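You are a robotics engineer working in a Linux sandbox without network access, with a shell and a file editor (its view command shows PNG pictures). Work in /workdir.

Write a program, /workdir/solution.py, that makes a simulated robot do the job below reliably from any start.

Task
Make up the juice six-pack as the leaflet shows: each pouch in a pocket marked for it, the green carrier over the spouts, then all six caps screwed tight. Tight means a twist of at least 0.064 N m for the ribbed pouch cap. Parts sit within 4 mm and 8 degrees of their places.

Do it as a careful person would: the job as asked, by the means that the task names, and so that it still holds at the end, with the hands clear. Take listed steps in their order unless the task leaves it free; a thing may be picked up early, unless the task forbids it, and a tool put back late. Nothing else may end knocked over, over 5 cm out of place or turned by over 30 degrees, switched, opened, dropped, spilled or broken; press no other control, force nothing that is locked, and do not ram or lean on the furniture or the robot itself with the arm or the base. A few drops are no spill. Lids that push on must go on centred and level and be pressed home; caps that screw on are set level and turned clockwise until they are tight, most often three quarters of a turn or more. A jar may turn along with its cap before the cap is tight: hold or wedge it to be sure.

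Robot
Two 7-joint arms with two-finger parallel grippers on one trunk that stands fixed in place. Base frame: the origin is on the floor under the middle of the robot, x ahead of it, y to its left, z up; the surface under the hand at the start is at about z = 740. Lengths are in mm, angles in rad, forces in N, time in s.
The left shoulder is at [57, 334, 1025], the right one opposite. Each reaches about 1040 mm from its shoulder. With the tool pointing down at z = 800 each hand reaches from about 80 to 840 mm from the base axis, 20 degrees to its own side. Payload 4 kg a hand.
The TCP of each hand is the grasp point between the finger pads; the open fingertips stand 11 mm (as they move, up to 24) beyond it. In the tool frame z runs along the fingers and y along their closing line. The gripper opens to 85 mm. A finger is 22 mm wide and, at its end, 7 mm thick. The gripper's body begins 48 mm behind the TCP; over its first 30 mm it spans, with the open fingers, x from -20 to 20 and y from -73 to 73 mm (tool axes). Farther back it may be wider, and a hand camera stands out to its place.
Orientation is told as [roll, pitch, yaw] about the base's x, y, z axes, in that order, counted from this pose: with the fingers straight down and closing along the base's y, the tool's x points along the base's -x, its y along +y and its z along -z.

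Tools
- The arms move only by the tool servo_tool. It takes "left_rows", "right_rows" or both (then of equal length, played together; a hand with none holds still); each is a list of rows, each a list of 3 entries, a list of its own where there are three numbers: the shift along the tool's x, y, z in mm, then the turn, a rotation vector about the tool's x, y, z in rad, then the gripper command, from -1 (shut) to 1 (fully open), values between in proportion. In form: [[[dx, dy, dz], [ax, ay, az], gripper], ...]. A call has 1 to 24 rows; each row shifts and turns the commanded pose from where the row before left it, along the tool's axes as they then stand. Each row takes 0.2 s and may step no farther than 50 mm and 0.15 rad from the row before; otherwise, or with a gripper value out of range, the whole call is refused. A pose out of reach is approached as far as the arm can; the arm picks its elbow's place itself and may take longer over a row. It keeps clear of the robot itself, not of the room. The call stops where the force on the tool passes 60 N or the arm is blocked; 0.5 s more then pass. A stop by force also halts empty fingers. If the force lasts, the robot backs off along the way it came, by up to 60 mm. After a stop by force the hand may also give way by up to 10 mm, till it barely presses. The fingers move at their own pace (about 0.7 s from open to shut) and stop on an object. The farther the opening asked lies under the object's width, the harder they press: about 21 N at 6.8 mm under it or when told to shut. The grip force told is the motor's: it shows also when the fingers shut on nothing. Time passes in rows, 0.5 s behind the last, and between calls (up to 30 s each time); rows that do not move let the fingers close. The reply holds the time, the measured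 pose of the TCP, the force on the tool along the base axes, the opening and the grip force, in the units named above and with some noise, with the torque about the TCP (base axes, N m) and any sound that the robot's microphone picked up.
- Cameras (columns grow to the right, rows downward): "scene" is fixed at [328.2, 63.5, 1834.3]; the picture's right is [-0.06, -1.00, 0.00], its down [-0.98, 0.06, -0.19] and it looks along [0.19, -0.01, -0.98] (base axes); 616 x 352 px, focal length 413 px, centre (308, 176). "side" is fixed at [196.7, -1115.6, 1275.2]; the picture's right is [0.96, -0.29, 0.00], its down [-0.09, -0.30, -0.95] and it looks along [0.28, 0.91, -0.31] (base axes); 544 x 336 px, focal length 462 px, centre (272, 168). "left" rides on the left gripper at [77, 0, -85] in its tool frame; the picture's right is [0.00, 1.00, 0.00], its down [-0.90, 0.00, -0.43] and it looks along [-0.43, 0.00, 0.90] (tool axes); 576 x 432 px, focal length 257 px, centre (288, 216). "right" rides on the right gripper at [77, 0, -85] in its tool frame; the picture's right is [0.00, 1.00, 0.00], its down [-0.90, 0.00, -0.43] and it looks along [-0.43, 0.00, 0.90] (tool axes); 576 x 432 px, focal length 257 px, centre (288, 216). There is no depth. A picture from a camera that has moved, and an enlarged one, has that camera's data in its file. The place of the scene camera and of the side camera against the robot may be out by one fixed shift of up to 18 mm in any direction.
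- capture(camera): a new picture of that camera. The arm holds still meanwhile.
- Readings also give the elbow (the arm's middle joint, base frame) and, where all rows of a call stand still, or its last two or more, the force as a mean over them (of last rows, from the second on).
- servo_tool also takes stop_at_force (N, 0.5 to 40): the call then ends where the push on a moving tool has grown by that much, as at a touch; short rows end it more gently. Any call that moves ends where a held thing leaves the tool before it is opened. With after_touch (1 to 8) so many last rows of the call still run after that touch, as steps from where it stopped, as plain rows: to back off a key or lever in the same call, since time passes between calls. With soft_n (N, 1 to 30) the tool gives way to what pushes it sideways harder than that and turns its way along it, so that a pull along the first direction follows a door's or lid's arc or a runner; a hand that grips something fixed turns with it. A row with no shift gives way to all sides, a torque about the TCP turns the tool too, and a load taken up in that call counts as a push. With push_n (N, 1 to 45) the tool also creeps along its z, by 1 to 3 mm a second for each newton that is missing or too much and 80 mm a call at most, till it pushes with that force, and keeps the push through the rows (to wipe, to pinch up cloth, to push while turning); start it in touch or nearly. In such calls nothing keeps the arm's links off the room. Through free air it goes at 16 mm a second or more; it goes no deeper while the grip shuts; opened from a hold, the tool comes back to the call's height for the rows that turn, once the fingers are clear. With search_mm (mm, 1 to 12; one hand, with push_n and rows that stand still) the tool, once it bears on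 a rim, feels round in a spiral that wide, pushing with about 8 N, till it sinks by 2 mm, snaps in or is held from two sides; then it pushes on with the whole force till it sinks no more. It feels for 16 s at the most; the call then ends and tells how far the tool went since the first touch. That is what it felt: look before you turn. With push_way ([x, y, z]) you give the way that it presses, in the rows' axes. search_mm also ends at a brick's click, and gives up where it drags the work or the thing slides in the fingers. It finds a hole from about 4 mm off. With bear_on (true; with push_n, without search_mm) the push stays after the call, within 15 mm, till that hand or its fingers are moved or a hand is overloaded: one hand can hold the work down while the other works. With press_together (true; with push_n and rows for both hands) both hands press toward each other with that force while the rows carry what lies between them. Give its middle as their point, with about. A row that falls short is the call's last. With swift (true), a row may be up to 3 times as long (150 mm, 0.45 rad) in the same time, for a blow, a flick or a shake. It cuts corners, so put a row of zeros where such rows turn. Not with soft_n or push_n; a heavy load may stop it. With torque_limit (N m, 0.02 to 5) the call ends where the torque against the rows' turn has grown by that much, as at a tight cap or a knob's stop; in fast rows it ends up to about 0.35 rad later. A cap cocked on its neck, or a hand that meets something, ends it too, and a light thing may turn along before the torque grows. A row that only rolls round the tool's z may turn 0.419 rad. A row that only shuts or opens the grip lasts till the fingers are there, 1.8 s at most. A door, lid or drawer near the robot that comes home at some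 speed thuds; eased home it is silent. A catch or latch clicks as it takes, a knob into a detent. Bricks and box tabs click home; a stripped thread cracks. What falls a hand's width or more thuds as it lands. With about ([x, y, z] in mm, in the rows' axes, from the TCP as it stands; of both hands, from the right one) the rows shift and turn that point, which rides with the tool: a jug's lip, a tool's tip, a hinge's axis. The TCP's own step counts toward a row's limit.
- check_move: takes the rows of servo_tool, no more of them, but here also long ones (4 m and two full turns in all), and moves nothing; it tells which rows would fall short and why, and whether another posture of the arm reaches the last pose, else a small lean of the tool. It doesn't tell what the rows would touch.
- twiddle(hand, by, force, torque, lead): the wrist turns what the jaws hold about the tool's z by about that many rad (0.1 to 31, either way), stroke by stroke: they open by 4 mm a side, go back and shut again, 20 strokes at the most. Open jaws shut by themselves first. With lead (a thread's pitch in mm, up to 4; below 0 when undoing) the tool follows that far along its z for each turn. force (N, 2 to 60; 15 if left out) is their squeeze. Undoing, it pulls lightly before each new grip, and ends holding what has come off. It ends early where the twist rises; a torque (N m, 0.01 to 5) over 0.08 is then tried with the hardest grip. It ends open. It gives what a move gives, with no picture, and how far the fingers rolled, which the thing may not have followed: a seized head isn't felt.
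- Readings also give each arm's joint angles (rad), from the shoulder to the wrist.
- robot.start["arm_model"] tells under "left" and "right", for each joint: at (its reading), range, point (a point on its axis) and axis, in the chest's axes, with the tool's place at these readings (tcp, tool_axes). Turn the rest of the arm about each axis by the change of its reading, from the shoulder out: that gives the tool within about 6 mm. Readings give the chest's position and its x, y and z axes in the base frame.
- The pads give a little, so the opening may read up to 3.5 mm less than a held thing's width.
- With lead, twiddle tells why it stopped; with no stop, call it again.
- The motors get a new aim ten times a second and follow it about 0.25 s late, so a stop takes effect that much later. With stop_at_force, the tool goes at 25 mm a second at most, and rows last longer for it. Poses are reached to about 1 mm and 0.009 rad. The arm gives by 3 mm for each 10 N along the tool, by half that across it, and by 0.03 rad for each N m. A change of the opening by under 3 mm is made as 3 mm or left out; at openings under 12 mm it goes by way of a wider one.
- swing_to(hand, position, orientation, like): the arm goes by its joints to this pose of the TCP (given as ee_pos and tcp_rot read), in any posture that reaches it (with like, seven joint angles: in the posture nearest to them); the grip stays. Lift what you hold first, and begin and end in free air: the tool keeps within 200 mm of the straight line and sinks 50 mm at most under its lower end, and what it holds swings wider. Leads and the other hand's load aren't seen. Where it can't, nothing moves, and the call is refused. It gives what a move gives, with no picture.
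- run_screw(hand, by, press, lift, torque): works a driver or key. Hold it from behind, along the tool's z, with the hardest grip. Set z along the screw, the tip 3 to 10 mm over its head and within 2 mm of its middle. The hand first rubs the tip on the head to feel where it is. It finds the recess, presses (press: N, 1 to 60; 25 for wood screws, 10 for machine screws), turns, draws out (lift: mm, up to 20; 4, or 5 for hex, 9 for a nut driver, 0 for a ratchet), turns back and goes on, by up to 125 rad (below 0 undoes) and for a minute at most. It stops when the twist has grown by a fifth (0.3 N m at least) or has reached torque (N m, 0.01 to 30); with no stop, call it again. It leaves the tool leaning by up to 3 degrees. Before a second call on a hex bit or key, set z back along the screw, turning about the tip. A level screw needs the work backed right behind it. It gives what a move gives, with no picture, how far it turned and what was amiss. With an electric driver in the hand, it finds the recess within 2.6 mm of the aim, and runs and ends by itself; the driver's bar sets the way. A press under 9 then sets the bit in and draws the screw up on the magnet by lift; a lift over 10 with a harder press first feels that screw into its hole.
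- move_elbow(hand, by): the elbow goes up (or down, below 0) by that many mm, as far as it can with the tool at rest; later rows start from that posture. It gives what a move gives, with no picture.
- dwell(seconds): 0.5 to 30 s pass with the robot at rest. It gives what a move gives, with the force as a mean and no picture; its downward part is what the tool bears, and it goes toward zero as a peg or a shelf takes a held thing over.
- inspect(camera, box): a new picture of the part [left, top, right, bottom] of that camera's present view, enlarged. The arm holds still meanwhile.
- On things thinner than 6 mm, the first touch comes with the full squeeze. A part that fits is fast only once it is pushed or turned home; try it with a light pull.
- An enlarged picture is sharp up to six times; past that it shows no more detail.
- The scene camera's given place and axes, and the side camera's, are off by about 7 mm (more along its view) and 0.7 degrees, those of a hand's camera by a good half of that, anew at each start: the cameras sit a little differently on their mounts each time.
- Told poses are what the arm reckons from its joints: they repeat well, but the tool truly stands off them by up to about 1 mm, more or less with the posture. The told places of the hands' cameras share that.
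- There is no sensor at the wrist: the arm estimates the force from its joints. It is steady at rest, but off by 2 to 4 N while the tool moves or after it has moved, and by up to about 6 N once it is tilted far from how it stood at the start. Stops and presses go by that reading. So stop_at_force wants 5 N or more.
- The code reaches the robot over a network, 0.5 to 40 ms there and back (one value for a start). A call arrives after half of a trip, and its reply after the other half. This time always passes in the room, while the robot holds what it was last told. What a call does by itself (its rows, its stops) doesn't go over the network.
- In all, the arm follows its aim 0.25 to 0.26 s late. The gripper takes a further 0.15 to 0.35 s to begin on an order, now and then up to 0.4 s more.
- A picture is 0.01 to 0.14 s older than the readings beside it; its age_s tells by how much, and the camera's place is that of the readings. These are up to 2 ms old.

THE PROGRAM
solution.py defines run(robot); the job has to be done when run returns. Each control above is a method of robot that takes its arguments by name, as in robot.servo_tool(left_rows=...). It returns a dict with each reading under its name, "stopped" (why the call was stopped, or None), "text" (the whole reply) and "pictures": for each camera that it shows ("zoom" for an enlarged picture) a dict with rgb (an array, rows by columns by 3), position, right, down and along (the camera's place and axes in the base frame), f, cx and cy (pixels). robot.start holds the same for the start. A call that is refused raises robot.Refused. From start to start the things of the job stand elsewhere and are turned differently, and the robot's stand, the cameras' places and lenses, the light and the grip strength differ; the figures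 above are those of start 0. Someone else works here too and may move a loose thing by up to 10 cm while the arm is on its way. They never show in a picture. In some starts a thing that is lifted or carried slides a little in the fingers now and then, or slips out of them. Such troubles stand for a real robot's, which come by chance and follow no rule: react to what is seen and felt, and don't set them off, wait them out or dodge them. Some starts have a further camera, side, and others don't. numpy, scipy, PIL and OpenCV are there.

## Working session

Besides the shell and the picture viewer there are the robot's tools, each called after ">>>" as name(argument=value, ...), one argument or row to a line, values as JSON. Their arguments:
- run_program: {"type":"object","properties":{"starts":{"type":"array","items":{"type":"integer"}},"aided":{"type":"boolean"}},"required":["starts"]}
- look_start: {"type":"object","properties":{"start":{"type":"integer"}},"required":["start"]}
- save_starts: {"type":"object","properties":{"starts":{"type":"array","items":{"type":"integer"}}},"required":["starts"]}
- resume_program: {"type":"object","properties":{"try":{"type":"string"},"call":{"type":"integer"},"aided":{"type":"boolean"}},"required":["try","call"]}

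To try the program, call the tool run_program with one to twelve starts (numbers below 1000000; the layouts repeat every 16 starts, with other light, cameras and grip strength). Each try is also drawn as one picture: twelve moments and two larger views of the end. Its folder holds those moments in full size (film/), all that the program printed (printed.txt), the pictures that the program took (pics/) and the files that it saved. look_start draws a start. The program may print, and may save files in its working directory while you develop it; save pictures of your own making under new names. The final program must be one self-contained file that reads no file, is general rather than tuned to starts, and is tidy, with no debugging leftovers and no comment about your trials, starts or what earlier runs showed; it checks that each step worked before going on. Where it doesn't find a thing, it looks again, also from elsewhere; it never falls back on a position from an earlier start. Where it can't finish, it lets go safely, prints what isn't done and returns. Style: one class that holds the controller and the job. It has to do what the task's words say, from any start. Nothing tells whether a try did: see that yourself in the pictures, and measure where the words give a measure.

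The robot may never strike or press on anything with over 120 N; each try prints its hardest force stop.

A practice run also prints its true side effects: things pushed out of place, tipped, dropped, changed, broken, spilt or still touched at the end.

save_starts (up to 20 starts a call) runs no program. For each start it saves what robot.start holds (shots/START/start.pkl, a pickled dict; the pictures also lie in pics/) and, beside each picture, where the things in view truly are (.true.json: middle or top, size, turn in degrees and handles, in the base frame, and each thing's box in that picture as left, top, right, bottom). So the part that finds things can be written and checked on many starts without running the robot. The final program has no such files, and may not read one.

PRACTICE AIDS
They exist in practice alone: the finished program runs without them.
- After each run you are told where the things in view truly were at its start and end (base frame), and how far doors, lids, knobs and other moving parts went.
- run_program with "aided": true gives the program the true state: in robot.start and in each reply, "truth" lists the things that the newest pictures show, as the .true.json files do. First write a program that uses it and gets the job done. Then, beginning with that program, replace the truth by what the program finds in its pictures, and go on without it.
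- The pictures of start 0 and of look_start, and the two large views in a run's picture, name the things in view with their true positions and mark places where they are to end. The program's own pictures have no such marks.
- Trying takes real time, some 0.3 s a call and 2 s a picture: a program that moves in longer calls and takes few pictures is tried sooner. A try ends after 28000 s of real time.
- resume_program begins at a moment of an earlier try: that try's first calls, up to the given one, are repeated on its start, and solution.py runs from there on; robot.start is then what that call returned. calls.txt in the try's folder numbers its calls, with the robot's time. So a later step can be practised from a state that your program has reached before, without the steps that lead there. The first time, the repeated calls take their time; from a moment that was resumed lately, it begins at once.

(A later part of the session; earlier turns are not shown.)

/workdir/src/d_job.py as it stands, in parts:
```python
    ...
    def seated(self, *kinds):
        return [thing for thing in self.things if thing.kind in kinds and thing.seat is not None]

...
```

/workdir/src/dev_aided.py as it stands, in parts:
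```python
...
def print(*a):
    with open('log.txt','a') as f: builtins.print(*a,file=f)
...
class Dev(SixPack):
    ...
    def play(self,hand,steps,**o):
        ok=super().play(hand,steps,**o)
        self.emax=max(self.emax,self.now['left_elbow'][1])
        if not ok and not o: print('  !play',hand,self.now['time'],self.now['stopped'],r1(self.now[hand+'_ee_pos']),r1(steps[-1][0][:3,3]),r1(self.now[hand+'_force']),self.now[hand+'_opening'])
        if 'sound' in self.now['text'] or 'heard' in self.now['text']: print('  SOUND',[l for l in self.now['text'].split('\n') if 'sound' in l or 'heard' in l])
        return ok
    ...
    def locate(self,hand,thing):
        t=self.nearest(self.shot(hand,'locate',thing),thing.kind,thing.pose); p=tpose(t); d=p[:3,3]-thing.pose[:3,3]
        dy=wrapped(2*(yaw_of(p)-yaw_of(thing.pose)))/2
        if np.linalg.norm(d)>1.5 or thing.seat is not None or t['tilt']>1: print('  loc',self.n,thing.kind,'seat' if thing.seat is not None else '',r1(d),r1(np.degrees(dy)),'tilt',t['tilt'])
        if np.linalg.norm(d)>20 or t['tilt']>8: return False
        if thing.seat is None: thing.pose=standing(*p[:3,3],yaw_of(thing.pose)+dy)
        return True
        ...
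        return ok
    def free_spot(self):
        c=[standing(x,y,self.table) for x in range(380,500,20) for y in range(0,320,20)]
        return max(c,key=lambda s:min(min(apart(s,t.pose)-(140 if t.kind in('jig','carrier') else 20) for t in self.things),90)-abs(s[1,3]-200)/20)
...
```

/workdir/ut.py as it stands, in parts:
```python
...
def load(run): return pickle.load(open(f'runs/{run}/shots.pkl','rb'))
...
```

>>> run_program(
  starts=[1],
  aided=true,
)

```text
start 1: the program ran to its end; ended at 762 s after 378 calls; force stops 0; side effects: none; picture: runs/014_start1/film.png
truly, at the start (base frame, mm): pouch jig middle [705.0, 91.0, 762.0], turned -88.0 degrees; uncapped kale pouch middle [580.0, -258.0, 806.0], turned -86.0 degrees; uncapped kale pouch middle [650.0, -258.0, 806.0], turned -91.0 degrees; uncapped kale pouch middle [720.0, -257.0, 806.0], turned -88.0 degrees; uncapped carrot pouch middle [579.0, -138.0, 806.0], turned -92.0 degrees; uncapped carrot pouch middle [649.0, -138.0, 806.0], turned -87.0 degrees; uncapped carrot pouch middle [719.0, -137.0, 806.0], turned -89.0 degrees; pouch carrier middle [718.0, 343.0, 761.0], turned -68.0 degrees; ribbed pouch cap middle [519.0, 48.0, 749.0], turned -34.0 degrees; ribbed pouch cap middle [528.0, 269.0, 749.0], turned 160.0 degrees; ribbed pouch cap middle [455.0, 304.0, 749.0], turned -175.0 degrees; ribbed pouch cap middle [601.0, 480.0, 749.0], turned 129.0 degrees; ribbed pouch cap middle [539.0, 117.0, 749.0], turned 147.0 degrees; ribbed pouch cap middle [880.0, 14.0, 749.0], turned -174.0 degrees; pouch tray middle [649.0, -198.0, 748.0], turned -89.0 degrees; cheese potato middle [623.0, -426.0, 764.0], turned 1.0 degrees
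truly, at the end (base frame, mm): pouch jig middle [705.0, 91.0, 762.0], turned -88.0 degrees; uncapped kale pouch middle [656.0, 142.0, 816.0], turned -91.0 degrees; uncapped kale pouch middle [714.0, 143.0, 816.0], turned -91.0 degrees; uncapped kale pouch middle [771.0, 146.0, 816.0], turned -91.0 degrees; uncapped carrot pouch middle [659.0, 37.0, 816.0], turned -92.0 degrees; uncapped carrot pouch middle [717.0, 39.0, 816.0], turned -93.0 degrees; uncapped carrot pouch middle [775.0, 40.0, 816.0], turned -91.0 degrees; pouch carrier middle [714.0, 90.0, 881.0], turned -89.0 degrees; ribbed pouch cap middle [771.0, 146.0, 873.0], turned 163.0 degrees; ribbed pouch cap middle [714.0, 143.0, 873.0], turned -33.0 degrees; ribbed pouch cap middle [717.0, 39.0, 873.0], turned -19.0 degrees; ribbed pouch cap middle [656.0, 142.0, 873.0], turned -82.0 degrees; ribbed pouch cap middle [775.0, 40.0, 873.0], turned -36.0 degrees; ribbed pouch cap middle [659.0, 37.0, 873.0], turned 53.0 degrees
```

```bash
cd /workdir && cat runs/014_start1/log.txt | cut -c1-170
```

```text
survey 27.2 14 elbow 342.2
take cap right [880.0, 14.0] cost 1.4 True 40.4 27.6
  inhand 8 cap r lean 45 d(tool) [-0.6, -0.2, 1.0] dz -1.1 yaw 0.0 tilt 1 op 27.6 30.9
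  lower 0.0 [0.7, 0.5, -0.3] 
take kale right [720.0, -257.0] cost 2.2 True 68.2 7.2
  inhand 13 kale r lean 40 d(tool) [0.1, 0.6, -0.8] dz 0.6 yaw -0.1 tilt 0 op 7.2 30.4
  lower 0.0 [0.9, -1.4, 1.5] 
  loc 15 kale seat [0.9, 0.7, 0.0] 0.0 tilt 0
take kale right [650.0, -258.0] cost 1.7 True 91.2 7.2
  inhand 19 kale r lean 30 d(tool) [0.4, -0.3, -0.1] dz 0.3 yaw 0.1 tilt 0 op 7.2 30.7
  lower 0.0 [2.5, 1.2, 1.9] 
  loc 21 kale seat [1.9, 0.7, 0.0] -1.0 tilt 0
take kale right [580.0, -258.0] cost 1.5 True 115.8 7.2
  inhand 25 kale r lean 25 d(tool) [-0.4, -0.6, 0.4] dz -0.5 yaw -1.3 tilt 0 op 7.2 30.9
  lower 0.0 [2.9, 1.5, 2.8] 
  loc 27 kale seat [1.8, 1.7, 0.0] -1.0 tilt 0
take carrot right [719.0, -137.0] cost 1.6 True 139.3 7.2
  inhand 31 carrot r lean 30 d(tool) [0.2, -0.5, -0.2] dz 0.3 yaw -0.3 tilt 0 op 7.2 30.7
  lower 0.0 [1.2, -0.1, 1.8] 
  loc 33 carrot seat [0.2, 1.6, 0.0] -1.0 tilt 0
take carrot right [649.0, -138.0] cost 1.1 True 159.5 7.2
  inhand 37 carrot r lean 20 d(tool) [0.3, 0.1, -0.3] dz 0.4 yaw -0.0 tilt 0 op 7.2 31.3
  lower 0.0 [1.6, -1.0, 1.0] 
  loc 39 carrot seat [0.2, -0.3, 0.0] 0.0 tilt 0
take carrot right [579.0, -138.0] cost 0.8 True 180.1 7.2
  inhand 43 carrot r lean 15 d(tool) [-1.5, -0.1, -0.3] dz -0.1 yaw -0.0 tilt 0 op 7.2 31.0
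  lower 0.0 [0.2, 1.0, 2.5] 
  loc 45 carrot seat [1.1, 0.7, 0.0] -1.0 tilt 0
take carrier left [718.0, 343.0] cost 1.0 True 211.5 4.8
  inhand 49 carrier l lean 5 d(tool) [0.4, 0.2, 0.5] dz -0.4 yaw 0.1 tilt 0 op 4.8 28.5
  lower 0.0 [1.0, 1.1, 6.1] 
  loc 51 carrier seat [1.0, -0.3, 0.0] -0.0 tilt 0
take cap left [539.0, 117.0] cost 1.4 True 234.4 27.6
  inhand 55 cap l lean 20 d(tool) [-0.4, -0.7, -1.0] dz 0.8 yaw 0.0 tilt 0 op 27.6 31.1
  lower 0.0 [2.4, 0.5, 2.9] 
  loc 57 cap seat [0.2, -0.4, -0.4] 0.0 tilt 0
  tw 25.4 0.17 0.035 2 the twist at the wrist rose to the torqu
  loc 58 cap seat [1.2, -0.4, 0.1] 0.0 tilt 0
take cap left [519.0, 48.0] cost 1.0 True 322.9 28.0
  inhand 62 cap l lean 15 d(tool) [0.1, -0.2, -1.3] dz 1.3 yaw 0.0 tilt 0 op 28.0 30.8
  lower 0.0 [0.3, 0.2, 4.1] 
  loc 64 cap seat [0.9, 0.7, -0.4] 0.0 tilt 0
  tw 15.3 0.18 0.035 2 the twist at the wrist rose to the torqu
  loc 65 cap seat [0.9, -0.3, 0.1] 0.0 tilt 0
take cap left [455.0, 304.0] cost 0.7 True 412.7 27.6
  inhand 69 cap l lean 10 d(tool) [0.1, -0.2, 0.5] dz -0.5 yaw 0.0 tilt 1 op 27.6 30.9
  lower 0.0 [1.1, 0.6, 5.2] 
  loc 71 cap seat [0.2, 0.7, -0.4] 0.0 tilt 0
  tw 10.1 0.13 0.035 2 the twist at the wrist rose to the torqu
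  loc 72 cap seat [1.2, 0.7, 0.1] 0.0 tilt 0
take cap left [528.0, 269.0] cost 0.4 True 502.4 27.6
  inhand 76 cap l lean 5 d(tool) [-0.9, -0.1, 0.8] dz -0.8 yaw 0.0 tilt 1 op 27.6 31.1
  lower 0.0 [0.7, 0.7, 4.8] 
  loc 78 cap seat [0.9, 0.7, -0.4] 0.0 tilt 0
  tw 5.0 0.12 0.035 2 the twist at the wrist rose to the torqu
  loc 79 cap seat [1.9, -1.3, 0.1] 0.0 tilt 0
take cap left [380.0, 201.0] cost 0.0 True 591.3 27.6
  inhand 83 cap l lean 0 d(tool) [-0.0, -0.0, -0.8] dz 0.8 yaw 0.0 tilt 0 op 27.6 30.0
  lower 0.0 [1.0, 0.8, 4.8] 
  loc 85 cap seat [0.1, 0.7, -0.4] 0.0 tilt 0
  tw 0.1 0.11 0.035 2 the twist at the wrist rose to the torqu
  loc 86 cap seat [1.1, 0.7, 0.1] 0.0 tilt 0
take cap left [601.0, 480.0] cost 0.0 True 680.2 27.6
  inhand 90 cap l lean 0 d(tool) [0.3, -0.6, 0.3] dz -0.3 yaw 0.0 tilt 0 op 27.6 30.5
  lower 0.0 [1.1, -0.4, 6.5] 
  loc 92 cap seat [0.8, -0.3, -0.4] 0.0 tilt 0
  tw 0.2 0.11 0.035 2 the twist at the wrist rose to the torqu
  loc 93 cap seat [1.8, -0.3, 0.1] 0.0 tilt 0
The six-pack is made up.
end 762.3 elbow 492.9
```

View /workdir/runs/014_start1/film.png

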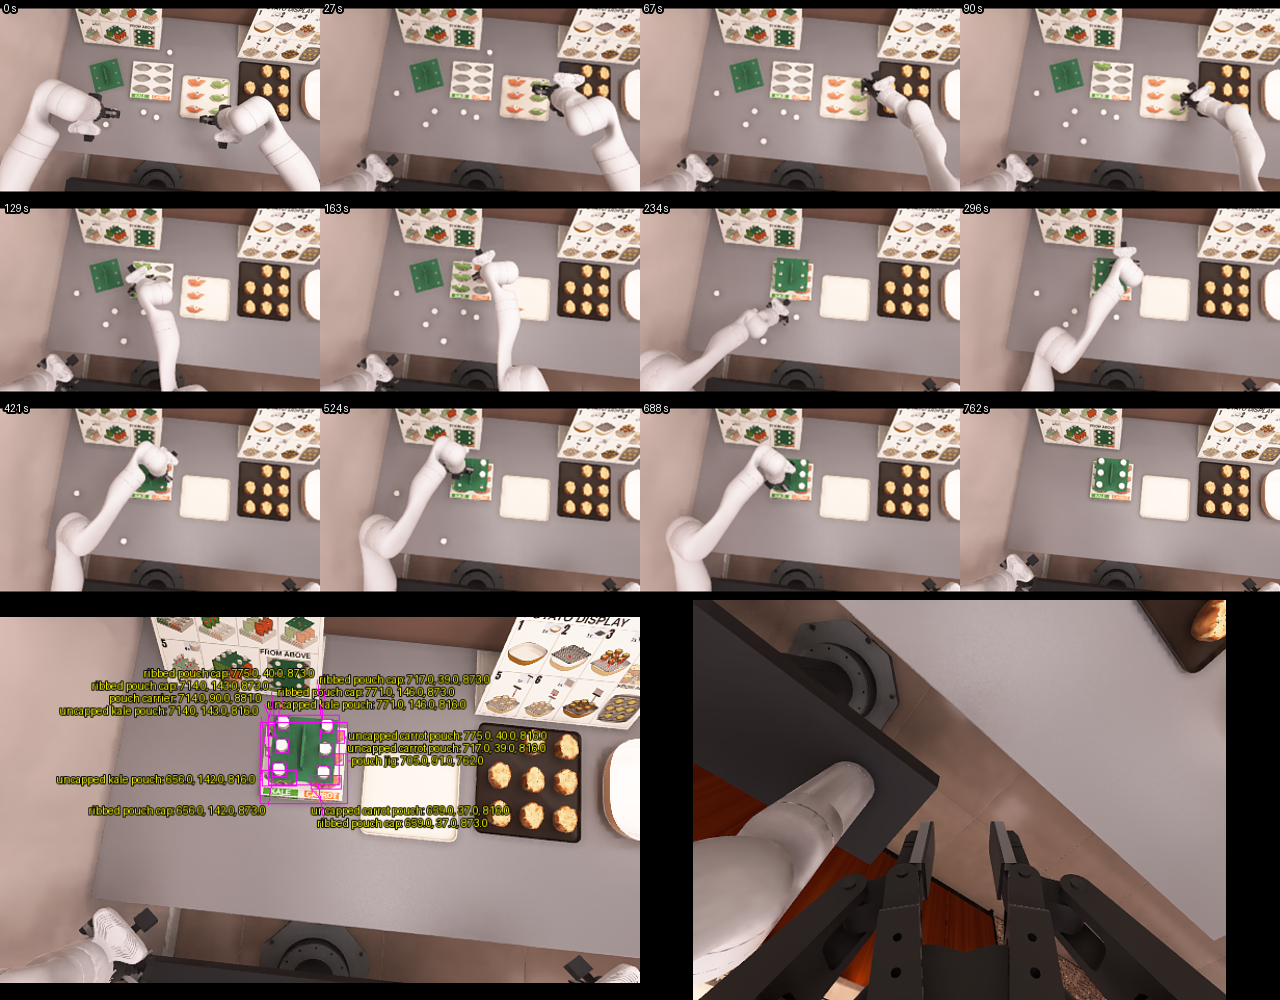

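```bash
cd /workdir && ls runs/014_start1 && sed -n '28,50p;135,178p' runs/014_start1/calls.txt | cut -c1-110; cd runs/014_start1; stat -c '%y %n' sh/001.pkl sh/010.pkl sh/046.pkl sh/057.pkl sh/058.pkl sh/093.pkl log.txt calls.txt film.png
```

```text
calls.txt
film
film.png
log.txt
pics
printed.txt
sh
solution.py
28 51.6 s servo_tool
29 51.6 s capture
30 52.8 s servo_tool
31 54.1 s servo_tool
32 56.0 s servo_tool
33 61.3 s servo_tool
34 61.3 s capture
35 62.1 s servo_tool
36 64.7 s servo_tool
37 64.8 s capture
38 65.5 s servo_tool
39 66.8 s servo_tool
40 68.2 s servo_tool
41 68.2 s capture
42 73.6 s servo_tool
43 73.6 s capture
44 74.4 s servo_tool
45 77.4 s servo_tool
46 77.5 s capture
47 78.6 s servo_tool
48 79.9 s servo_tool
49 80.0 s capture
50 84.5 s servo_tool
135 190.3 s servo_tool
136 190.3 s capture
137 193.6 s servo_tool
138 199.2 s servo_tool
139 204.5 s servo_tool
140 204.5 s capture
141 205.3 s servo_tool
142 208.1 s servo_tool
143 208.1 s capture
144 208.8 s servo_tool
145 210.2 s servo_tool
146 211.5 s servo_tool
147 211.6 s capture
148 215.1 s servo_tool
149 215.1 s capture
150 215.9 s servo_tool
151 218.7 s servo_tool
152 218.7 s capture
153 220.5 s servo_tool
154 221.8 s servo_tool
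155 221.9 s capture
156 227.0 s servo_tool
157 227.0 s capture
158 227.8 s servo_tool
159 230.4 s servo_tool
160 230.5 s capture
161 231.2 s servo_tool
162 233.1 s servo_tool
163 234.4 s servo_tool
164 234.4 s capture
165 238.4 s servo_tool
166 238.4 s capture
167 239.2 s servo_tool
168 242.0 s servo_tool
169 242.0 s capture
170 243.2 s servo_tool
171 244.5 s servo_tool
172 247.3 s servo_tool
173 247.3 s capture
174 250.0 s servo_tool
175 251.1 s servo_tool
176 256.5 s servo_tool
177 257.6 s servo_tool
178 263.1 s servo_tool
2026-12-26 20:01:34.934725409 +0000 sh/001.pkl
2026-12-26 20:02:44.145829302 +0000 sh/010.pkl
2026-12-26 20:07:12.028497675 +0000 sh/046.pkl
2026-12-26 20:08:36.826991462 +0000 sh/057.pkl
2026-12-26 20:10:48.324774942 +0000 sh/058.pkl
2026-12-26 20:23:44.214897745 +0000 sh/093.pkl
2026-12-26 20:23:47.618665560 +0000 log.txt
1970-01-01 00:00:00.000000000 +0000 calls.txt
1970-01-01 00:00:00.000000000 +0000 film.png
```

```bash
cd /workdir && python3 - <<'EOF'
d=open('src/dev_aided.py').read()
d=d.replace("""        self.emax=max(self.emax,self.now['left_elbow'][1])
""","""        self.emax=max(self.emax,self.now['left_elbow'][1])
        with open('arm.txt','a') as f: builtins.print(hand,self.now['time'],*self.now[hand+'_ee_pos'],*self.now[hand+'_tcp_rot'],*self.now[hand+'_elbow'],*self.now[hand+'_joint angles'],file=f)
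""")
d=d.replace("""    def free_spot(self):""","""    screwed=0
    def screw(self,pouch):
        self.screwed+=1
        if self.screwed==2: return super().screw(pouch)
        self.locate(self.at_work,next(c for c in self.seated('cap') if c.seat is pouch)); return True
    def free_spot(self):""")
open('src/dev_aided.py','w').write(d)
EOF
cat src/a_head.py src/b_ctrl.py src/d_job.py src/dev_aided.py > solution.py && python3 -c "import solution"
```

```text
(no output)
```

>>> run_program(
  starts=[0,2,6,13],
  aided=true,
)

```text
start 0: the program ran to its end; ended at 448 s after 285 calls; force stops 0; side effects: none; picture: runs/015_start0/film.png
truly, at the start (base frame, mm): pouch jig middle [639.0, 88.0, 762.0], turned -83.0 degrees; uncapped kale pouch middle [585.0, -270.0, 806.0], turned -87.0 degrees; uncapped kale pouch middle [655.0, -270.0, 806.0], turned -92.0 degrees; uncapped kale pouch middle [725.0, -271.0, 806.0], turned -89.0 degrees; uncapped carrot pouch middle [585.0, -150.0, 806.0], turned -93.0 degrees; uncapped carrot pouch middle [655.0, -150.0, 806.0], turned -88.0 degrees; uncapped carrot pouch middle [725.0, -151.0, 806.0], turned -90.0 degrees; pouch carrier middle [676.0, 333.0, 761.0], turned -89.0 degrees; ribbed pouch cap middle [488.0, 54.0, 749.0], turned -126.0 degrees; ribbed pouch cap middle [464.0, 231.0, 749.0], turned 114.0 degrees; ribbed pouch cap middle [513.0, 319.0, 749.0], turned -79.0 degrees; ribbed pouch cap middle [392.0, 360.0, 749.0], turned -148.0 degrees; ribbed pouch cap middle [482.0, 157.0, 749.0], turned 132.0 degrees; ribbed pouch cap middle [342.0, 246.0, 749.0], turned -44.0 degrees; pouch tray middle [655.0, -210.0, 748.0], turned -90.0 degrees; cheese potato middle [523.0,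 -426.0, 764.0], turned 1.0 degrees
truly, at the end (base frame, mm): pouch jig middle [639.0, 88.0, 762.0], turned -83.0 degrees; uncapped kale pouch middle [584.0, 136.0, 816.0], turned -83.0 degrees; uncapped kale pouch middle [644.0, 143.0, 816.0], turned -84.0 degrees; uncapped kale pouch middle [701.0, 149.0, 816.0], turned -87.0 degrees; uncapped carrot pouch middle [598.0, 30.0, 816.0], turned -83.0 degrees; uncapped carrot pouch middle [655.0, 37.0, 816.0], turned -84.0 degrees; uncapped carrot pouch middle [712.0, 44.0, 816.0], turned -83.0 degrees; pouch carrier middle [648.0, 89.0, 881.0], turned -84.0 degrees; ribbed pouch cap middle [655.0, 37.0, 878.0], turned -125.0 degrees; ribbed pouch cap middle [644.0, 143.0, 878.0], turned 104.0 degrees; ribbed pouch cap middle [701.0, 149.0, 873.0], turned 79.0 degrees; ribbed pouch cap middle [598.0, 30.0, 878.0], turned -179.0 degrees; ribbed pouch cap middle [712.0, 44.0, 878.0], turned 133.0 degrees; ribbed pouch cap middle [584.0, 136.0, 878.0], turned -70.0 degrees; cheese potato middle [523.0, -426.0, 764.0], turned 1.0 degrees; cheese potato middle [525.0, -508.0, 764.0], turned 176.0 degrees

start 2: the program ran to its end; ended at 568 s after 347 calls; force stops 0; side effects: none; picture: runs/015_start2/film.png
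truly, at the start (base frame, mm): pouch jig middle [621.0, 2.0, 762.0], turned -91.0 degrees; uncapped kale pouch middle [494.0, -363.0, 806.0], turned -85.0 degrees; uncapped kale pouch middle [564.0, -360.0, 806.0], turned -90.0 degrees; uncapped kale pouch middle [634.0, -358.0, 806.0], turned -87.0 degrees; uncapped carrot pouch middle [489.0, -243.0, 806.0], turned -91.0 degrees; uncapped carrot pouch middle [559.0, -240.0, 806.0], turned -86.0 degrees; uncapped carrot pouch middle [629.0, -238.0, 806.0], turned -88.0 degrees; pouch carrier middle [696.0, 228.0, 761.0], turned -88.0 degrees; ribbed pouch cap middle [456.0, -103.0, 749.0], turned -158.0 degrees; ribbed pouch cap middle [762.0, 66.0, 749.0], turned -52.0 degrees; ribbed pouch cap middle [401.0, 6.0, 749.0], turned 176.0 degrees; ribbed pouch cap middle [472.0, 182.0, 749.0], turned 23.0 degrees; ribbed pouch cap middle [479.0, 26.0, 749.0], turned 94.0 degrees; ribbed pouch cap middle [529.0, 181.0, 749.0], turned -168.0 degrees; pouch tray middle [561.0, -300.0, 748.0], turned -88.0 degrees; cheese potato middle [523.0, -525.0, 764.0], turned 1.0 degrees
truly, at the end (base frame, mm): pouch jig middle [621.0, 2.0, 762.0], turned -91.0 degrees; uncapped kale pouch middle [573.0, 57.0, 816.0], turned -91.0 degrees; uncapped kale pouch middle [630.0, 55.0, 816.0], turned -90.0 degrees; uncapped kale pouch middle [689.0, 54.0, 816.0], turned -90.0 degrees; uncapped carrot pouch middle [572.0, -50.0, 816.0], turned -92.0 degrees; uncapped carrot pouch middle [629.0, -51.0, 816.0], turned -91.0 degrees; uncapped carrot pouch middle [688.0, -53.0, 816.0], turned -95.0 degrees; pouch carrier middle [629.0, 1.0, 881.0], turned -91.0 degrees; ribbed pouch cap middle [630.0, 55.0, 878.0], turned -138.0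 degrees; ribbed pouch cap middle [379.0, 260.0, 749.0], turned 28.0 degrees; ribbed pouch cap middle [688.0, -53.0, 873.0], turned 2.0 degrees; ribbed pouch cap middle [689.0, 54.0, 878.0], turned 23.0 degrees; ribbed pouch cap middle [573.0, 57.0, 878.0], turned 104.0 degrees; ribbed pouch cap middle [629.0, -51.0, 878.0], turned -178.0 degrees; cheese potato middle [523.0, -525.0, 764.0], turned 1.0 degrees; cheese potato middle [525.0, -608.0, 764.0], turned 176.0 degrees

start 6: the program ran to its end; ended at 505 s after 282 calls; force stops 0; side effects: none; picture: runs/015_start6/film.png
truly, at the start (base frame, mm): pouch jig middle [651.0, -8.0, 762.0], turned -92.0 degrees; uncapped kale pouch middle [465.0, -354.0, 806.0], turned -83.0 degrees; uncapped kale pouch middle [534.0, -349.0, 806.0], turned -88.0 degrees; uncapped kale pouch middle [604.0, -344.0, 806.0], turned -85.0 degrees; uncapped carrot pouch middle [456.0, -234.0, 806.0], turned -89.0 degrees; uncapped carrot pouch middle [526.0, -229.0, 806.0], turned -84.0 degrees; uncapped carrot pouch middle [596.0, -224.0, 806.0], turned -86.0 degrees; pouch carrier middle [599.0, 253.0, 761.0], turned -85.0 degrees; ribbed pouch cap middle [407.0, -66.0, 749.0], turned -159.0 degrees; ribbed pouch cap middle [478.0, -49.0, 749.0], turned 4.0 degrees; ribbed pouch cap middle [431.0, 375.0, 749.0], turned -38.0 degrees; ribbed pouch cap middle [512.0, 117.0, 749.0], turned -13.0 degrees; ribbed pouch cap middle [463.0, 112.0, 749.0], turned 163.0 degrees; ribbed pouch cap middle [350.0, 99.0, 749.0], turned -2.0 degrees; pouch tray middle [530.0, -289.0, 748.0], turned -86.0 degrees; leaflet middle [896.0, 212.0, 873.0], turned -90.0 degrees
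truly, at the end (base frame, mm): pouch jig middle [651.0, -8.0, 762.0], turned -92.0 degrees; uncapped kale pouch middle [604.0, 47.0, 816.0], turned -92.0 degrees; uncapped kale pouch middle [663.0, 44.0, 816.0], turned -92.0 degrees; uncapped kale pouch middle [721.0, 43.0, 816.0], turned -92.0 degrees; uncapped carrot pouch middle [600.0, -59.0, 816.0], turned -92.0 degrees; uncapped carrot pouch middle [659.0, -61.0, 816.0], turned -92.0 degrees; uncapped carrot pouch middle [718.0, -64.0, 816.0], turned -94.0 degrees; pouch carrier middle [661.0, -10.0, 881.0], turned -92.0 degrees; ribbed pouch cap middle [718.0, -64.0, 873.0], turned 39.0 degrees; ribbed pouch cap middle [721.0, 43.0, 878.0], turned 25.0 degrees; ribbed pouch cap middle [604.0, 47.0, 878.0], turned -81.0 degrees; ribbed pouch cap middle [600.0, -59.0, 878.0], turned -3.0 degrees; ribbed pouch cap middle [659.0, -61.0, 878.0], turned 142.0 degrees; ribbed pouch cap middle [663.0, 44.0, 878.0], turned 8.0 degrees; cheese potato middle [523.0, -525.0, 764.0], turned 1.0 degrees; cheese potato middle [525.0, -608.0, 764.0], turned 176.0 degrees

start 13: the program ran to its end; ended at 87 s after 69 calls; force stops 0; side effects: none; picture: runs/015_start13/film.png
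truly, at the start (base frame, mm): pouch jig middle [678.0, -14.0, 762.0], turned -23.0 degrees; uncapped kale pouch middle [625.0, -379.0, 806.0], turned -80.0 degrees; uncapped kale pouch middle [694.0, -370.0, 806.0], turned -85.0 degrees; uncapped kale pouch middle [764.0, -361.0, 806.0], turned -82.0 degrees; uncapped carrot pouch middle [609.0, -260.0, 806.0], turned -86.0 degrees; uncapped carrot pouch middle [679.0, -251.0, 806.0], turned -81.0 degrees; uncapped carrot pouch middle [748.0, -242.0, 806.0], turned -83.0 degrees; pouch carrier middle [737.0, 215.0, 761.0], turned -90.0 degrees; ribbed pouch cap middle [579.0, 352.0, 749.0], turned -127.0 degrees; ribbed pouch cap middle [428.0, 274.0, 749.0], turned 0.0 degrees; ribbed pouch cap middle [494.0, 50.0, 749.0], turned 19.0 degrees; ribbed pouch cap middle [461.0, 209.0, 749.0], turned -3.0 degrees; ribbed pouch cap middle [445.0, 348.0, 749.0], turned -14.0 degrees; ribbed pouch cap middle [470.0, 117.0, 749.0], turned 34.0 degrees; cheese potato middle [575.0, -694.0, 764.0], turned -177.0 degrees; cheese potato middle [575.0, -608.0, 764.0], turned 176.0 degrees
truly, at the end (base frame, mm): pouch jig middle [678.0, -14.0, 762.0], turned -23.0 degrees; uncapped kale pouch middle [625.0, -379.0, 806.0], turned -80.0 degrees; uncapped kale pouch middle [694.0, -370.0, 806.0], turned -85.0 degrees; uncapped kale pouch middle [764.0, -361.0, 806.0], turned -82.0 degrees; uncapped carrot pouch middle [609.0, -260.0, 806.0], turned -86.0 degrees; uncapped carrot pouch middle [679.0, -251.0, 806.0], turned -81.0 degrees; uncapped carrot pouch middle [748.0, -242.0, 806.0], turned -83.0 degrees; pouch carrier middle [737.0, 215.0, 761.0], turned -90.0 degrees; ribbed pouch cap middle [579.0, 352.0, 749.0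], turned -127.0 degrees; ribbed pouch cap middle [428.0, 274.0, 749.0], turned 0.0 degrees; ribbed pouch cap middle [494.0, 50.0, 749.0], turned 19.0 degrees; ribbed pouch cap middle [461.0, 209.0, 749.0], turned -3.0 degrees; ribbed pouch cap middle [445.0, 348.0, 749.0], turned -14.0 degrees; ribbed pouch cap middle [470.0, 117.0, 749.0], turned 34.0 degrees; cheese potato middle [573.0, -525.0, 764.0], turned 1.0 degrees; cheese potato middle [575.0, -608.0, 764.0], turned 176.0 degrees
```

```bash
cd /workdir; for r in runs/01[5-8]*; do echo $r; stat -c '%y' $r/sh/001.pkl $r/log.txt; done
```

```text
runs/015_start0
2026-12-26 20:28:03.093124934 +0000
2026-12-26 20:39:53.470622185 +0000
runs/015_start13
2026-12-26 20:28:03.234654081 +0000
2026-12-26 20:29:43.501580798 +0000
runs/015_start2
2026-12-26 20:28:03.358654075 +0000
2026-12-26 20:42:18.542615670 +0000
runs/015_start6
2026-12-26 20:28:04.854654008 +0000
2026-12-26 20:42:14.962615831 +0000
```

```bash
cd /workdir && cat > sl.sh <<'EOF'
# show only unusual lines
python3 - "$@" <<'PY'
import sys,re
for r in sys.argv[1:]:
    print('==',r)
    for l in open(f'runs/{r}/log.txt'):
        l=l.rstrip()
        if l.startswith('take') and ' True ' in l: continue
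        if l.startswith('  lower 0.0'): continue
        if l.startswith('  tw') and '0.035 2' in l: continue
        m=re.match(r'  (loc|inhand).*?\[(.*?)\].*tilt (\d+)',l)
        if m and max(abs(float(v)) for v in m[2].split(','))<2.3 and int(m[3])<2: continue
        print(l[:200])
PY
EOF
sh sl.sh 015_start0 015_start2 015_start6 015_start13
```

```text
== 015_start0
survey 26.8 14 elbow 355.0
  loc 71 cap seat [2.5, 1.3, -0.4] 0.0 tilt 0
  !play right 372.4 None [341.9, 238.2, 953.6] [341.8, 244.6, 807.9] [0.1, -0.7, 3.0] 46.4
take cap right [342.0, 246.0] cost 1.6 False 372.4 46.4
survey 391.7 14 elbow 355.0
  !play right 396.7 None [345.8, 238.6, 952.5] [341.8, 244.6, 950.9] [0.0, -0.9, 1.8] 46.4
take cap right [342.0, 246.0] cost 0.6 False 396.7 46.4
survey 416.9 14 elbow 355.0
  !play right 433.7 None [343.5, 243.6, 938.7] [583.0, 133.6, 936.3] [-0.1, 0.4, 1.4] 28.1
The six-pack is made up.
end 448.0 elbow 355.0
== 015_start2
survey 26.6 14 elbow 336.8
  !play left 208.7 stopped in row 4 (left hand): the held thing left the tool; the commanded pose is now the measured one [696.2, 226.9, 914.8] [630.0, 1.8, 932.0] [0.9, 0.2, 0.4] 0.0
survey 225.6 14 elbow 336.8
  !play right 438.0 None [380.9, 258.2, 913.7] [378.8, 258.6, 807.9] [-0.8, 1.0, 0.9] 45.9
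take cap right [379.0, 260.0] cost 1.3 False 438.0 45.9
survey 458.5 14 elbow 347.0
  !play right 464.6 None [378.3, 258.6, 930.6] [378.8, 258.6, 807.9] [-1.0, 1.0, 0.7] 45.9
take cap right [379.0, 260.0] cost 0.3 False 464.6 45.9
survey 484.9 14 elbow 359.0
  !play right 491.0 None [378.5, 259.3, 923.8] [378.8, 258.6, 807.9] [-0.3, 0.5, 0.5] 45.9
take cap right [379.0, 260.0] cost 0.3 False 491.0 45.9
survey 511.7 14 elbow 375.8
  !play right 517.8 None [378.8, 258.4, 926.5] [378.8, 258.6, 807.9] [-0.1, 0.6, 0.7] 45.9
take cap right [379.0, 260.0] cost 0.3 False 517.8 45.9
survey 537.8 14 elbow 375.8
  !play right 544.0 None [378.7, 258.9, 925.1] [378.8, 258.6, 807.9] [-1.1, 1.3, 2.1] 45.9
take cap right [379.0, 260.0] cost 0.3 False 544.0 45.9
survey 563.9 14 elbow 375.8
Not done: a cap is not on its spout, and the steps after that one were left.
end 567.7 elbow 375.8
== 015_start6
survey 26.9 14 elbow 351.1
  lower 11.6 [-0.1, 0.0, 2.2] stopped in row 3 (left hand): the force
  tw 19.9 0.21 0.122 2 the twist at the wrist rose to the torqu
  tw 20.3 0.31 0.122 2 the twist at the wrist rose to the torqu
  tw 20.1 0.34 0.122 2 the twist at the wrist rose to the torqu
  tw 19.8 0.17 0.105 2 the twist at the wrist rose to the torqu
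  tw 20.2 0.24 0.122 2 the twist at the wrist rose to the torqu
  tw 20.0 0.24 0.105 2 the twist at the wrist rose to the torqu
  tw 19.9 0.24 0.122 2 the twist at the wrist rose to the torqu
  tw 20.1 0.22 0.122 2 the twist at the wrist rose to the torqu
The six-pack is made up.
end 505.2 elbow 407.0
== 015_start13
  !play right 12.8 None [294.8, -475.9, 1059.5] [270.0, -430.0, 1076.0] [1.0, -0.9, -0.2] 85.3
  !play right 21.8 None [294.0, -475.9, 1059.4] [400.0, -220.0, 1076.0] [0.1, 0.5, 0.1] 85.3
  !play right 22.6 None [294.6, -475.0, 1058.4] [633.2, -220.0, 1074.5] [-0.3, 0.2, -0.1] 85.3
survey 22.6 14 elbow 349.1
  !play right 25.1 None [294.6, -474.8, 1057.5] [759.9, -360.1, 918.0] [-0.2, -0.2, -0.5] 32.1
take kale right [764.0, -361.0] cost 1.0 False 25.1 32.1
  !play right 25.8 None [293.3, -475.2, 1057.6] [270.0, -430.0, 1076.0] [-0.4, 0.3, -0.3] 32.1
  !play right 35.4 None [293.1, -473.9, 1056.9] [400.0, -220.0, 1076.0] [1.0, -1.2, -0.3] 85.3
  !play right 36.2 None [293.1, -473.9, 1057.0] [633.2, -220.0, 1074.5] [1.1, -1.2, -0.3] 85.3
survey 36.2 14 elbow 364.1
  !play right 37.7 None [293.1, -473.3, 1056.0] [759.9, -360.1, 918.0] [2.2, -0.2, -1.2] 32.3
take kale right [764.0, -361.0] cost 1.0 False 37.7 32.3
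  !play right 38.4 None [291.9, -473.0, 1055.8] [270.0, -430.0, 1076.0] [1.2, -0.4, -1.3] 32.3
  !play right 48.3 None [291.4, -472.5, 1054.9] [400.0, -220.0, 1076.0] [0.8, -0.3, -1.9] 85.3
  !play right 49.1 None [292.0, -471.5, 1054.8] [633.2, -220.0, 1074.5] [-0.1, -0.4, -2.4] 85.3
survey 49.1 14 elbow 381.0
  !play right 50.5 None [292.0, -471.7, 1053.6] [759.9, -360.1, 918.0] [-0.4, -1.2, -1.6] 31.6
take kale right [764.0, -361.0] cost 1.0 False 50.5 31.6
  !play right 51.3 None [290.5, -471.2, 1053.6] [270.0, -430.0, 1076.0] [1.3, 0.0, -0.8] 31.6
  !play right 60.7 None [290.0, -470.6, 1052.9] [400.0, -220.0, 1076.0] [1.0, 0.6, -1.4] 84.8
  !play right 61.4 None [290.0, -470.6, 1052.9] [633.2, -220.0, 1074.5] [1.1, 0.6, -1.3] 84.8
survey 61.4 14 elbow 381.0
  !play right 62.9 None [290.5, -470.5, 1052.0] [759.9, -360.1, 918.0] [0.5, 1.6, -2.1] 32.3
take kale right [764.0, -361.0] cost 1.0 False 62.9 32.3
  !play right 63.6 None [289.3, -469.5, 1051.8] [270.0, -430.0, 1076.0] [0.9, 1.9, -2.6] 32.3
  !play right 72.8 None [288.8, -468.8, 1050.7] [400.0, -220.0, 1076.0] [1.0, -0.3, -1.9] 85.3
  !play right 73.5 None [288.8, -468.8, 1050.7] [633.2, -220.0, 1074.5] [0.9, -0.2, -1.8] 85.3
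survey 73.5 14 elbow 381.0
  !play right 75.1 None [289.2, -468.1, 1049.9] [759.9, -360.1, 918.0] [1.1, -0.3, -0.9] 32.1
take kale right [764.0, -361.0] cost 1.0 False 75.1 32.1
  !play right 75.8 None [287.8, -467.4, 1049.7] [270.0, -430.0, 1076.0] [1.6, -0.3, -0.6] 32.1
  !play right 85.1 None [286.9, -467.1, 1049.9] [400.0, -220.0, 1076.0] [-0.3, 0.0, -1.0] 85.3
  !play right 85.9 None [286.9, -467.1, 1048.9] [633.2, -220.0, 1074.5] [-0.4, -0.2, -0.6] 85.3
survey 85.9 14 elbow 381.0
Not done: a kale pouch is not in its pocket, and the steps after that one were left.
  !play right 86.6 None [286.1, -466.6, 1049.2] [270.0, -430.0, 1076.0] [0.2, -0.5, 0.1] 85.3
end 86.6 elbow 381.0
```

```bash
cd /workdir && python3 - <<'EOF'
import pickle,numpy as np
s=pickle.load(open('shots/13/start.pkl','rb'))
print(s['arm_model']['right']['range'])
print(s['right_joint angles'],s['right_elbow'],s['right_ee_pos'])
for i in range(16):
    s=pickle.load(open(f'shots/{i}/start.pkl','rb')); print(i,s['right_joint angles'],s['right_elbow'])
EOF
grep right runs/015_start13/arm.txt | head -6; echo; grep right runs/015_start2/arm.txt | awk '$2>415 && $2<466'; echo; grep right runs/015_start0/arm.txt | awk '$2>360 && $2<440'; tail -30 runs/015_start6/log.txt | head -20 | cut -c1-150; grep -B8 -A3 "lower 11.6" runs/015_start6/log.txt | cut -c1-150
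```

```text
[[-3.05433, 3.05433], [-2.19911, 2.19911], [-3.05433, 3.05433], [0.03491, 2.53073], [-3.05433, 3.05433], [-2.04204, 2.04204], [-3.05433, 3.05433]]
[-0.654, 0.426, 0.171, 1.473, -0.075, 1.248, -2.307] [196.0, -441.0, 1407.0] [401.1, -656.9, 997.6]
0 [-0.148, 0.543, -0.799, 1.365, 0.384, 1.393, 2.496] [269.9, -369.0, 1386.9]
1 [-0.23, 0.55, -0.855, 1.461, 0.419, 1.321, 2.487] [268.0, -387.1, 1386.2]
2 [-0.579, 0.578, -1.23, 1.552, 0.55, 1.401, 2.449] [243.0, -461.0, 1380.0]
3 [0.272, 0.377, -0.401, 1.339, 0.145, 1.454, 2.475] [208.0, -295.0, 1417.1]
4 [0.223, 0.342, -0.424, 1.299, 0.138, 1.529, 2.508] [196.1, -304.9, 1422.1]
5 [-0.644, 0.429, 0.175, 1.477, -0.077, 1.243, -2.314] [197.8, -440.0, 1407.2]
6 [-0.6, 0.354, -1.288, 1.532, 0.34, 1.51, 2.45] [169.8, -416.9, 1422.0]
7 [-0.159, 0.532, -0.813, 1.332, 0.38, 1.436, 2.508] [266.0, -371.0, 1390.0]
8 [-0.206, 0.414, 0.579, 1.22, -0.223, 1.567, -2.396] [228.1, -371.1, 1409.0]
9 [-0.702, 0.635, -1.44, 1.548, 0.632, 1.511, 2.395] [240.2, -495.9, 1366.9]
10 [-0.679, 0.422, 0.106, 1.445, -0.045, 1.278, -2.353] [190.9, -442.9, 1408.1]
11 [-0.579, 0.091, 0.157, 1.679, -0.016, 1.374, -2.403] [89.8, -355.9, 1443.8]
12 [-0.398, 0.485, -0.963, 1.47, 0.4, 1.395, 2.559] [233.9, -412.0, 1399.0]
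13 [-0.654, 0.426, 0.171, 1.473, -0.075, 1.248, -2.307] [196.0, -441.0, 1407.0]
14 [-0.157, 0.305, -0.794, 1.438, 0.216, 1.487, 2.51] [179.8, -356.2, 1426.9]
15 [-0.106, 0.318, -0.764, 1.403, 0.218, 1.506, 2.496] [186.0, -350.9, 1426.0]
right 10.4 335.4 -544.0 1037.1 0.0 -0.007 -1.216 249.9 -241.8 1390.1 0.494 0.504 1.717 1.798 -0.504 1.435 -3.044
right 12.8 294.8 -475.9 1059.5 0.005 -0.004 -1.942 412.0 -220.0 1227.1 0.349 1.059 2.431 1.908 -0.703 2.047 -3.061
right 21.8 294.0 -475.9 1059.4 0.005 -0.004 -1.942 412.1 -220.1 1228.0 0.347 1.058 2.431 1.908 -0.7 2.046 -3.06
right 22.6 294.6 -475.0 1058.4 0.004 -0.004 -1.942 413.0 -219.0 1227.1 0.351 1.061 2.431 1.911 -0.702 2.047 -3.06
right 25.1 294.6 -474.8 1057.5 0.005 0.003 -1.948 413.1 -221.0 1227.1 0.346 1.059 2.428 1.913 -0.702 2.049 -3.063
right 25.8 293.3 -475.2 1057.6 0.005 0.003 -1.957 413.1 -222.0 1227.1 0.342 1.059 2.429 1.915 -0.7 2.049 -3.065

right 434.0 325.6 -85.9 1012.9 0.002 0.038 -2.098 27.8 11.0 1269.0 -1.504 -0.937 -1.155 1.796 -0.887 1.749 1.405
right 438.0 380.9 258.2 913.7 -0.003 0.086 -1.749 119.1 62.0 1166.1 -1.749 -1.213 -1.641 0.801 -1.328 1.712 0.81
right 441.7 325.2 -86.2 1013.0 0.002 0.047 -2.098 20.2 -1.1 1285.1 -1.48 -0.892 -1.192 1.806 -0.864 1.693 1.37
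right 445.0 270.6 -430.5 1075.5 0.004 0.003 -2.438 92.0 -171.9 1413.9 -1.817 -0.379 -0.89 1.906 -0.297 1.484 1.693
right 455.9 400.0 -219.7 1075.9 0.002 0.0 -3.14 149.1 -42.0 1318.1 -1.902 -0.785 -1.197 1.614 -0.742 1.799 0.635
right 458.5 633.7 -219.9 1074.5 0.002 0.435 -3.138 246.1 -53.9 1282.9 -2.196 -0.895 -1.4 1.386 -1.154 1.452 0.572
right 463.7 378.3 258.2 950.9 0.003 0.084 -1.742 127.0 47.1 1201.0 -1.78 -1.124 -1.773 0.723 -1.182 1.714 0.75
right 464.6 378.3 258.6 930.6 0.002 0.084 -1.743 121.1 50.9 1192.9 -1.763 -1.147 -1.777 0.771 -1.189 1.676 0.777

right 369.3 306.3 -92.0 1014.2 0.0 0.045 -2.096 -5.9 -136.0 1393.0 -1.3 -0.492 -1.508 1.847 -0.543 1.333 0.97
right 372.4 341.9 238.2 953.6 -0.002 0.089 -1.756 87.0 20.9 1256.1 -1.689 -0.974 -2.028 0.944 -0.899 1.541 0.749
right 375.5 306.0 -96.0 1014.7 -0.003 0.05 -2.093 -0.9 -159.1 1404.9 -1.295 -0.429 -1.555 1.855 -0.487 1.292 0.918
right 378.6 270.9 -430.1 1075.4 0.002 0.004 -2.435 17.0 -250.9 1436.0 -1.14 -0.208 -0.527 1.913 -0.108 1.408 1.344
right 389.4 401.5 -220.0 1075.9 0.003 0.0 -3.14 97.0 -141.0 1398.9 -1.826 -0.459 -1.573 1.609 -0.457 1.534 0.272
right 391.7 633.9 -220.2 1074.7 -0.005 0.436 3.142 208.1 -113.1 1353.9 -2.22 -0.656 -1.787 1.389 -0.81 1.182 0.401
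right 396.7 345.8 238.6 952.5 0.005 0.091 -1.765 102.1 4.9 1277.0 -1.744 -0.916 -2.231 0.946 -0.731 1.459 0.679
right 399.8 308.9 -94.8 1013.3 -0.003 0.045 -2.098 22.9 -206.1 1425.0 -1.379 -0.297 -1.787 1.847 -0.339 1.213 0.738
right 403.4 272.0 -430.5 1075.4 -0.005 -0.003 -2.438 11.0 -266.1 1437.8 -0.993 -0.185 -0.429 1.908 -0.077 1.408 1.286
right 414.5 402.2 -219.9 1075.5 -0.003 -0.005 -3.136 133.9 -374.1 1437.1 -0.443 0.216 -0.92 1.611 0.169 1.403 -0.489
right 416.9 635.1 -219.9 1072.7 0.004 0.431 -3.141 239.9 -379.0 1401.9 -0.23 0.469 -0.756 1.386 0.564 1.045 -0.606
right 422.1 344.9 241.0 951.5 0.0 0.091 -1.757 312.0 -99.0 1270.9 0.764 0.958 -0.932 0.932 0.724 1.431 -0.082
right 423.8 344.1 241.7 808.5 0.001 0.091 -1.757 343.8 -84.0 1214.9 0.735 1.114 -0.887 1.134 0.846 1.148 -0.195
right 424.6 344.2 242.6 808.9 0.001 0.091 -1.757 343.0 -83.9 1215.1 0.737 1.114 -0.887 1.131 0.846 1.15 -0.195
right 427.3 342.7 243.2 768.6 0.002 0.091 -1.749 348.0 -75.0 1196.0 0.744 1.162 -0.852 1.157 0.871 1.077 -0.208
right 428.1 342.7 243.2 768.9 0.002 0.093 -1.749 348.0 -75.0 1196.0 0.744 1.162 -0.852 1.157 0.871 1.077 -0.209
right 429.7 342.8 243.2 768.9 0.002 0.093 -1.749 348.0 -75.0 1196.0 0.744 1.162 -0.852 1.157 0.871 1.077 -0.209
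right 431.0 343.0 244.1 808.9 0.002 0.093 -1.749 341.0 -81.8 1217.0 0.744 1.108 -0.871 1.129 0.831 1.143 -0.182
right 433.7 343.5 243.6 938.7 0.0 0.086 -1.749 353.1 -95.1 1213.8 0.703 1.119 -1.333 0.937 1.091 1.574 -0.215
right 436.2 582.4 133.3 934.9 0.0 0.093 -2.267 405.1 -155.0 1190.0 0.494 1.182 -1.218 0.559 1.086 1.632 -0.145
right 439.0 583.2 133.7 894.8 0.0 0.091 -2.267 417.9 -163.8 1171.8 0.459 1.229 -1.241 0.649 1.124 1.564 -0.194
  inhand 58 cap l lean 20 d(tool) [-1.3, -0.8, -0.5] dz 0.0 yaw 0.0 tilt 0 op 28.0 22.0
  lower 0.0 [-1.0, -0.2, 3.1] 
  loc 60 cap seat [-0.1, 0.3, -0.4] 0.0 tilt 0
  tw 19.9 0.21 0.122 2 the twist at the wrist rose to the torqu
  tw 20.3 0.31 0.122 2 the twist at the wrist rose to the torqu
  tw 20.1 0.34 0.122 2 the twist at the wrist rose to the torqu
  tw 19.8 0.17 0.105 2 the twist at the wrist rose to the torqu
  tw 20.2 0.24 0.122 2 the twist at the wrist rose to the torqu
  tw 20.0 0.24 0.105 2 the twist at the wrist rose to the torqu
  tw 19.9 0.24 0.122 2 the twist at the wrist rose to the torqu
  tw 20.1 0.22 0.122 2 the twist at the wrist rose to the torqu
  loc 61 cap seat [1.9, -0.7, 0.1] 0.0 tilt 0
take cap left [350.0, 99.0] cost 0.0 True 421.3 28.0
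  inhand 65 cap l lean 0 d(tool) [0.8, -0.5, -0.6] dz 0.6 yaw 0.0 tilt 0 op 28.0 21.9
  lower 0.0 [-0.9, -1.2, 5.9] 
  loc 67 cap seat [1.2, -0.7, -0.4] 0.0 tilt 0
take cap left [463.0, 112.0] cost 0.8 True 443.5 27.6
  inhand 71 cap l lean 10 d(tool) [-1.9, -0.4, -2.0] dz 1.6 yaw 0.0 tilt 0 op 27.6 22.4
  lower 0.0 [-1.8, 0.9, 4.4] 
  loc 73 cap seat [0.9, 0.3, -0.4] 0.0 tilt 0
  lower 0.0 [-0.5, -1.3, 3.5] 
  loc 46 carrier seat [0.0, 0.3, 0.0] -0.0 tilt 0
take cap left [478.0, -49.0] cost 0.7 True 200.3 27.6
  inhand 50 cap l lean 10 d(tool) [-0.1, -0.8, -0.6] dz 0.5 yaw 0.0 tilt 0 op 27.6 22.1
  lower 0.0 [-1.6, 0.8, 4.8] 
  loc 52 cap seat [1.2, 0.4, -0.4] 0.0 tilt 0
take cap left [407.0, -66.0] cost 1.4 True 223.6 28.0
  inhand 56 cap l lean 20 d(tool) [-1.0, -0.5, -0.6] dz 0.2 yaw 0.0 tilt 0 op 28.0 22.4
  lower 11.6 [-0.1, 0.0, 2.2] stopped in row 3 (left hand): the force 
  inhand 58 cap l lean 20 d(tool) [-1.3, -0.8, -0.5] dz 0.0 yaw 0.0 tilt 0 op 28.0 22.0
  lower 0.0 [-1.0, -0.2, 3.1] 
  loc 60 cap seat [-0.1, 0.3, -0.4] 0.0 tilt 0
```

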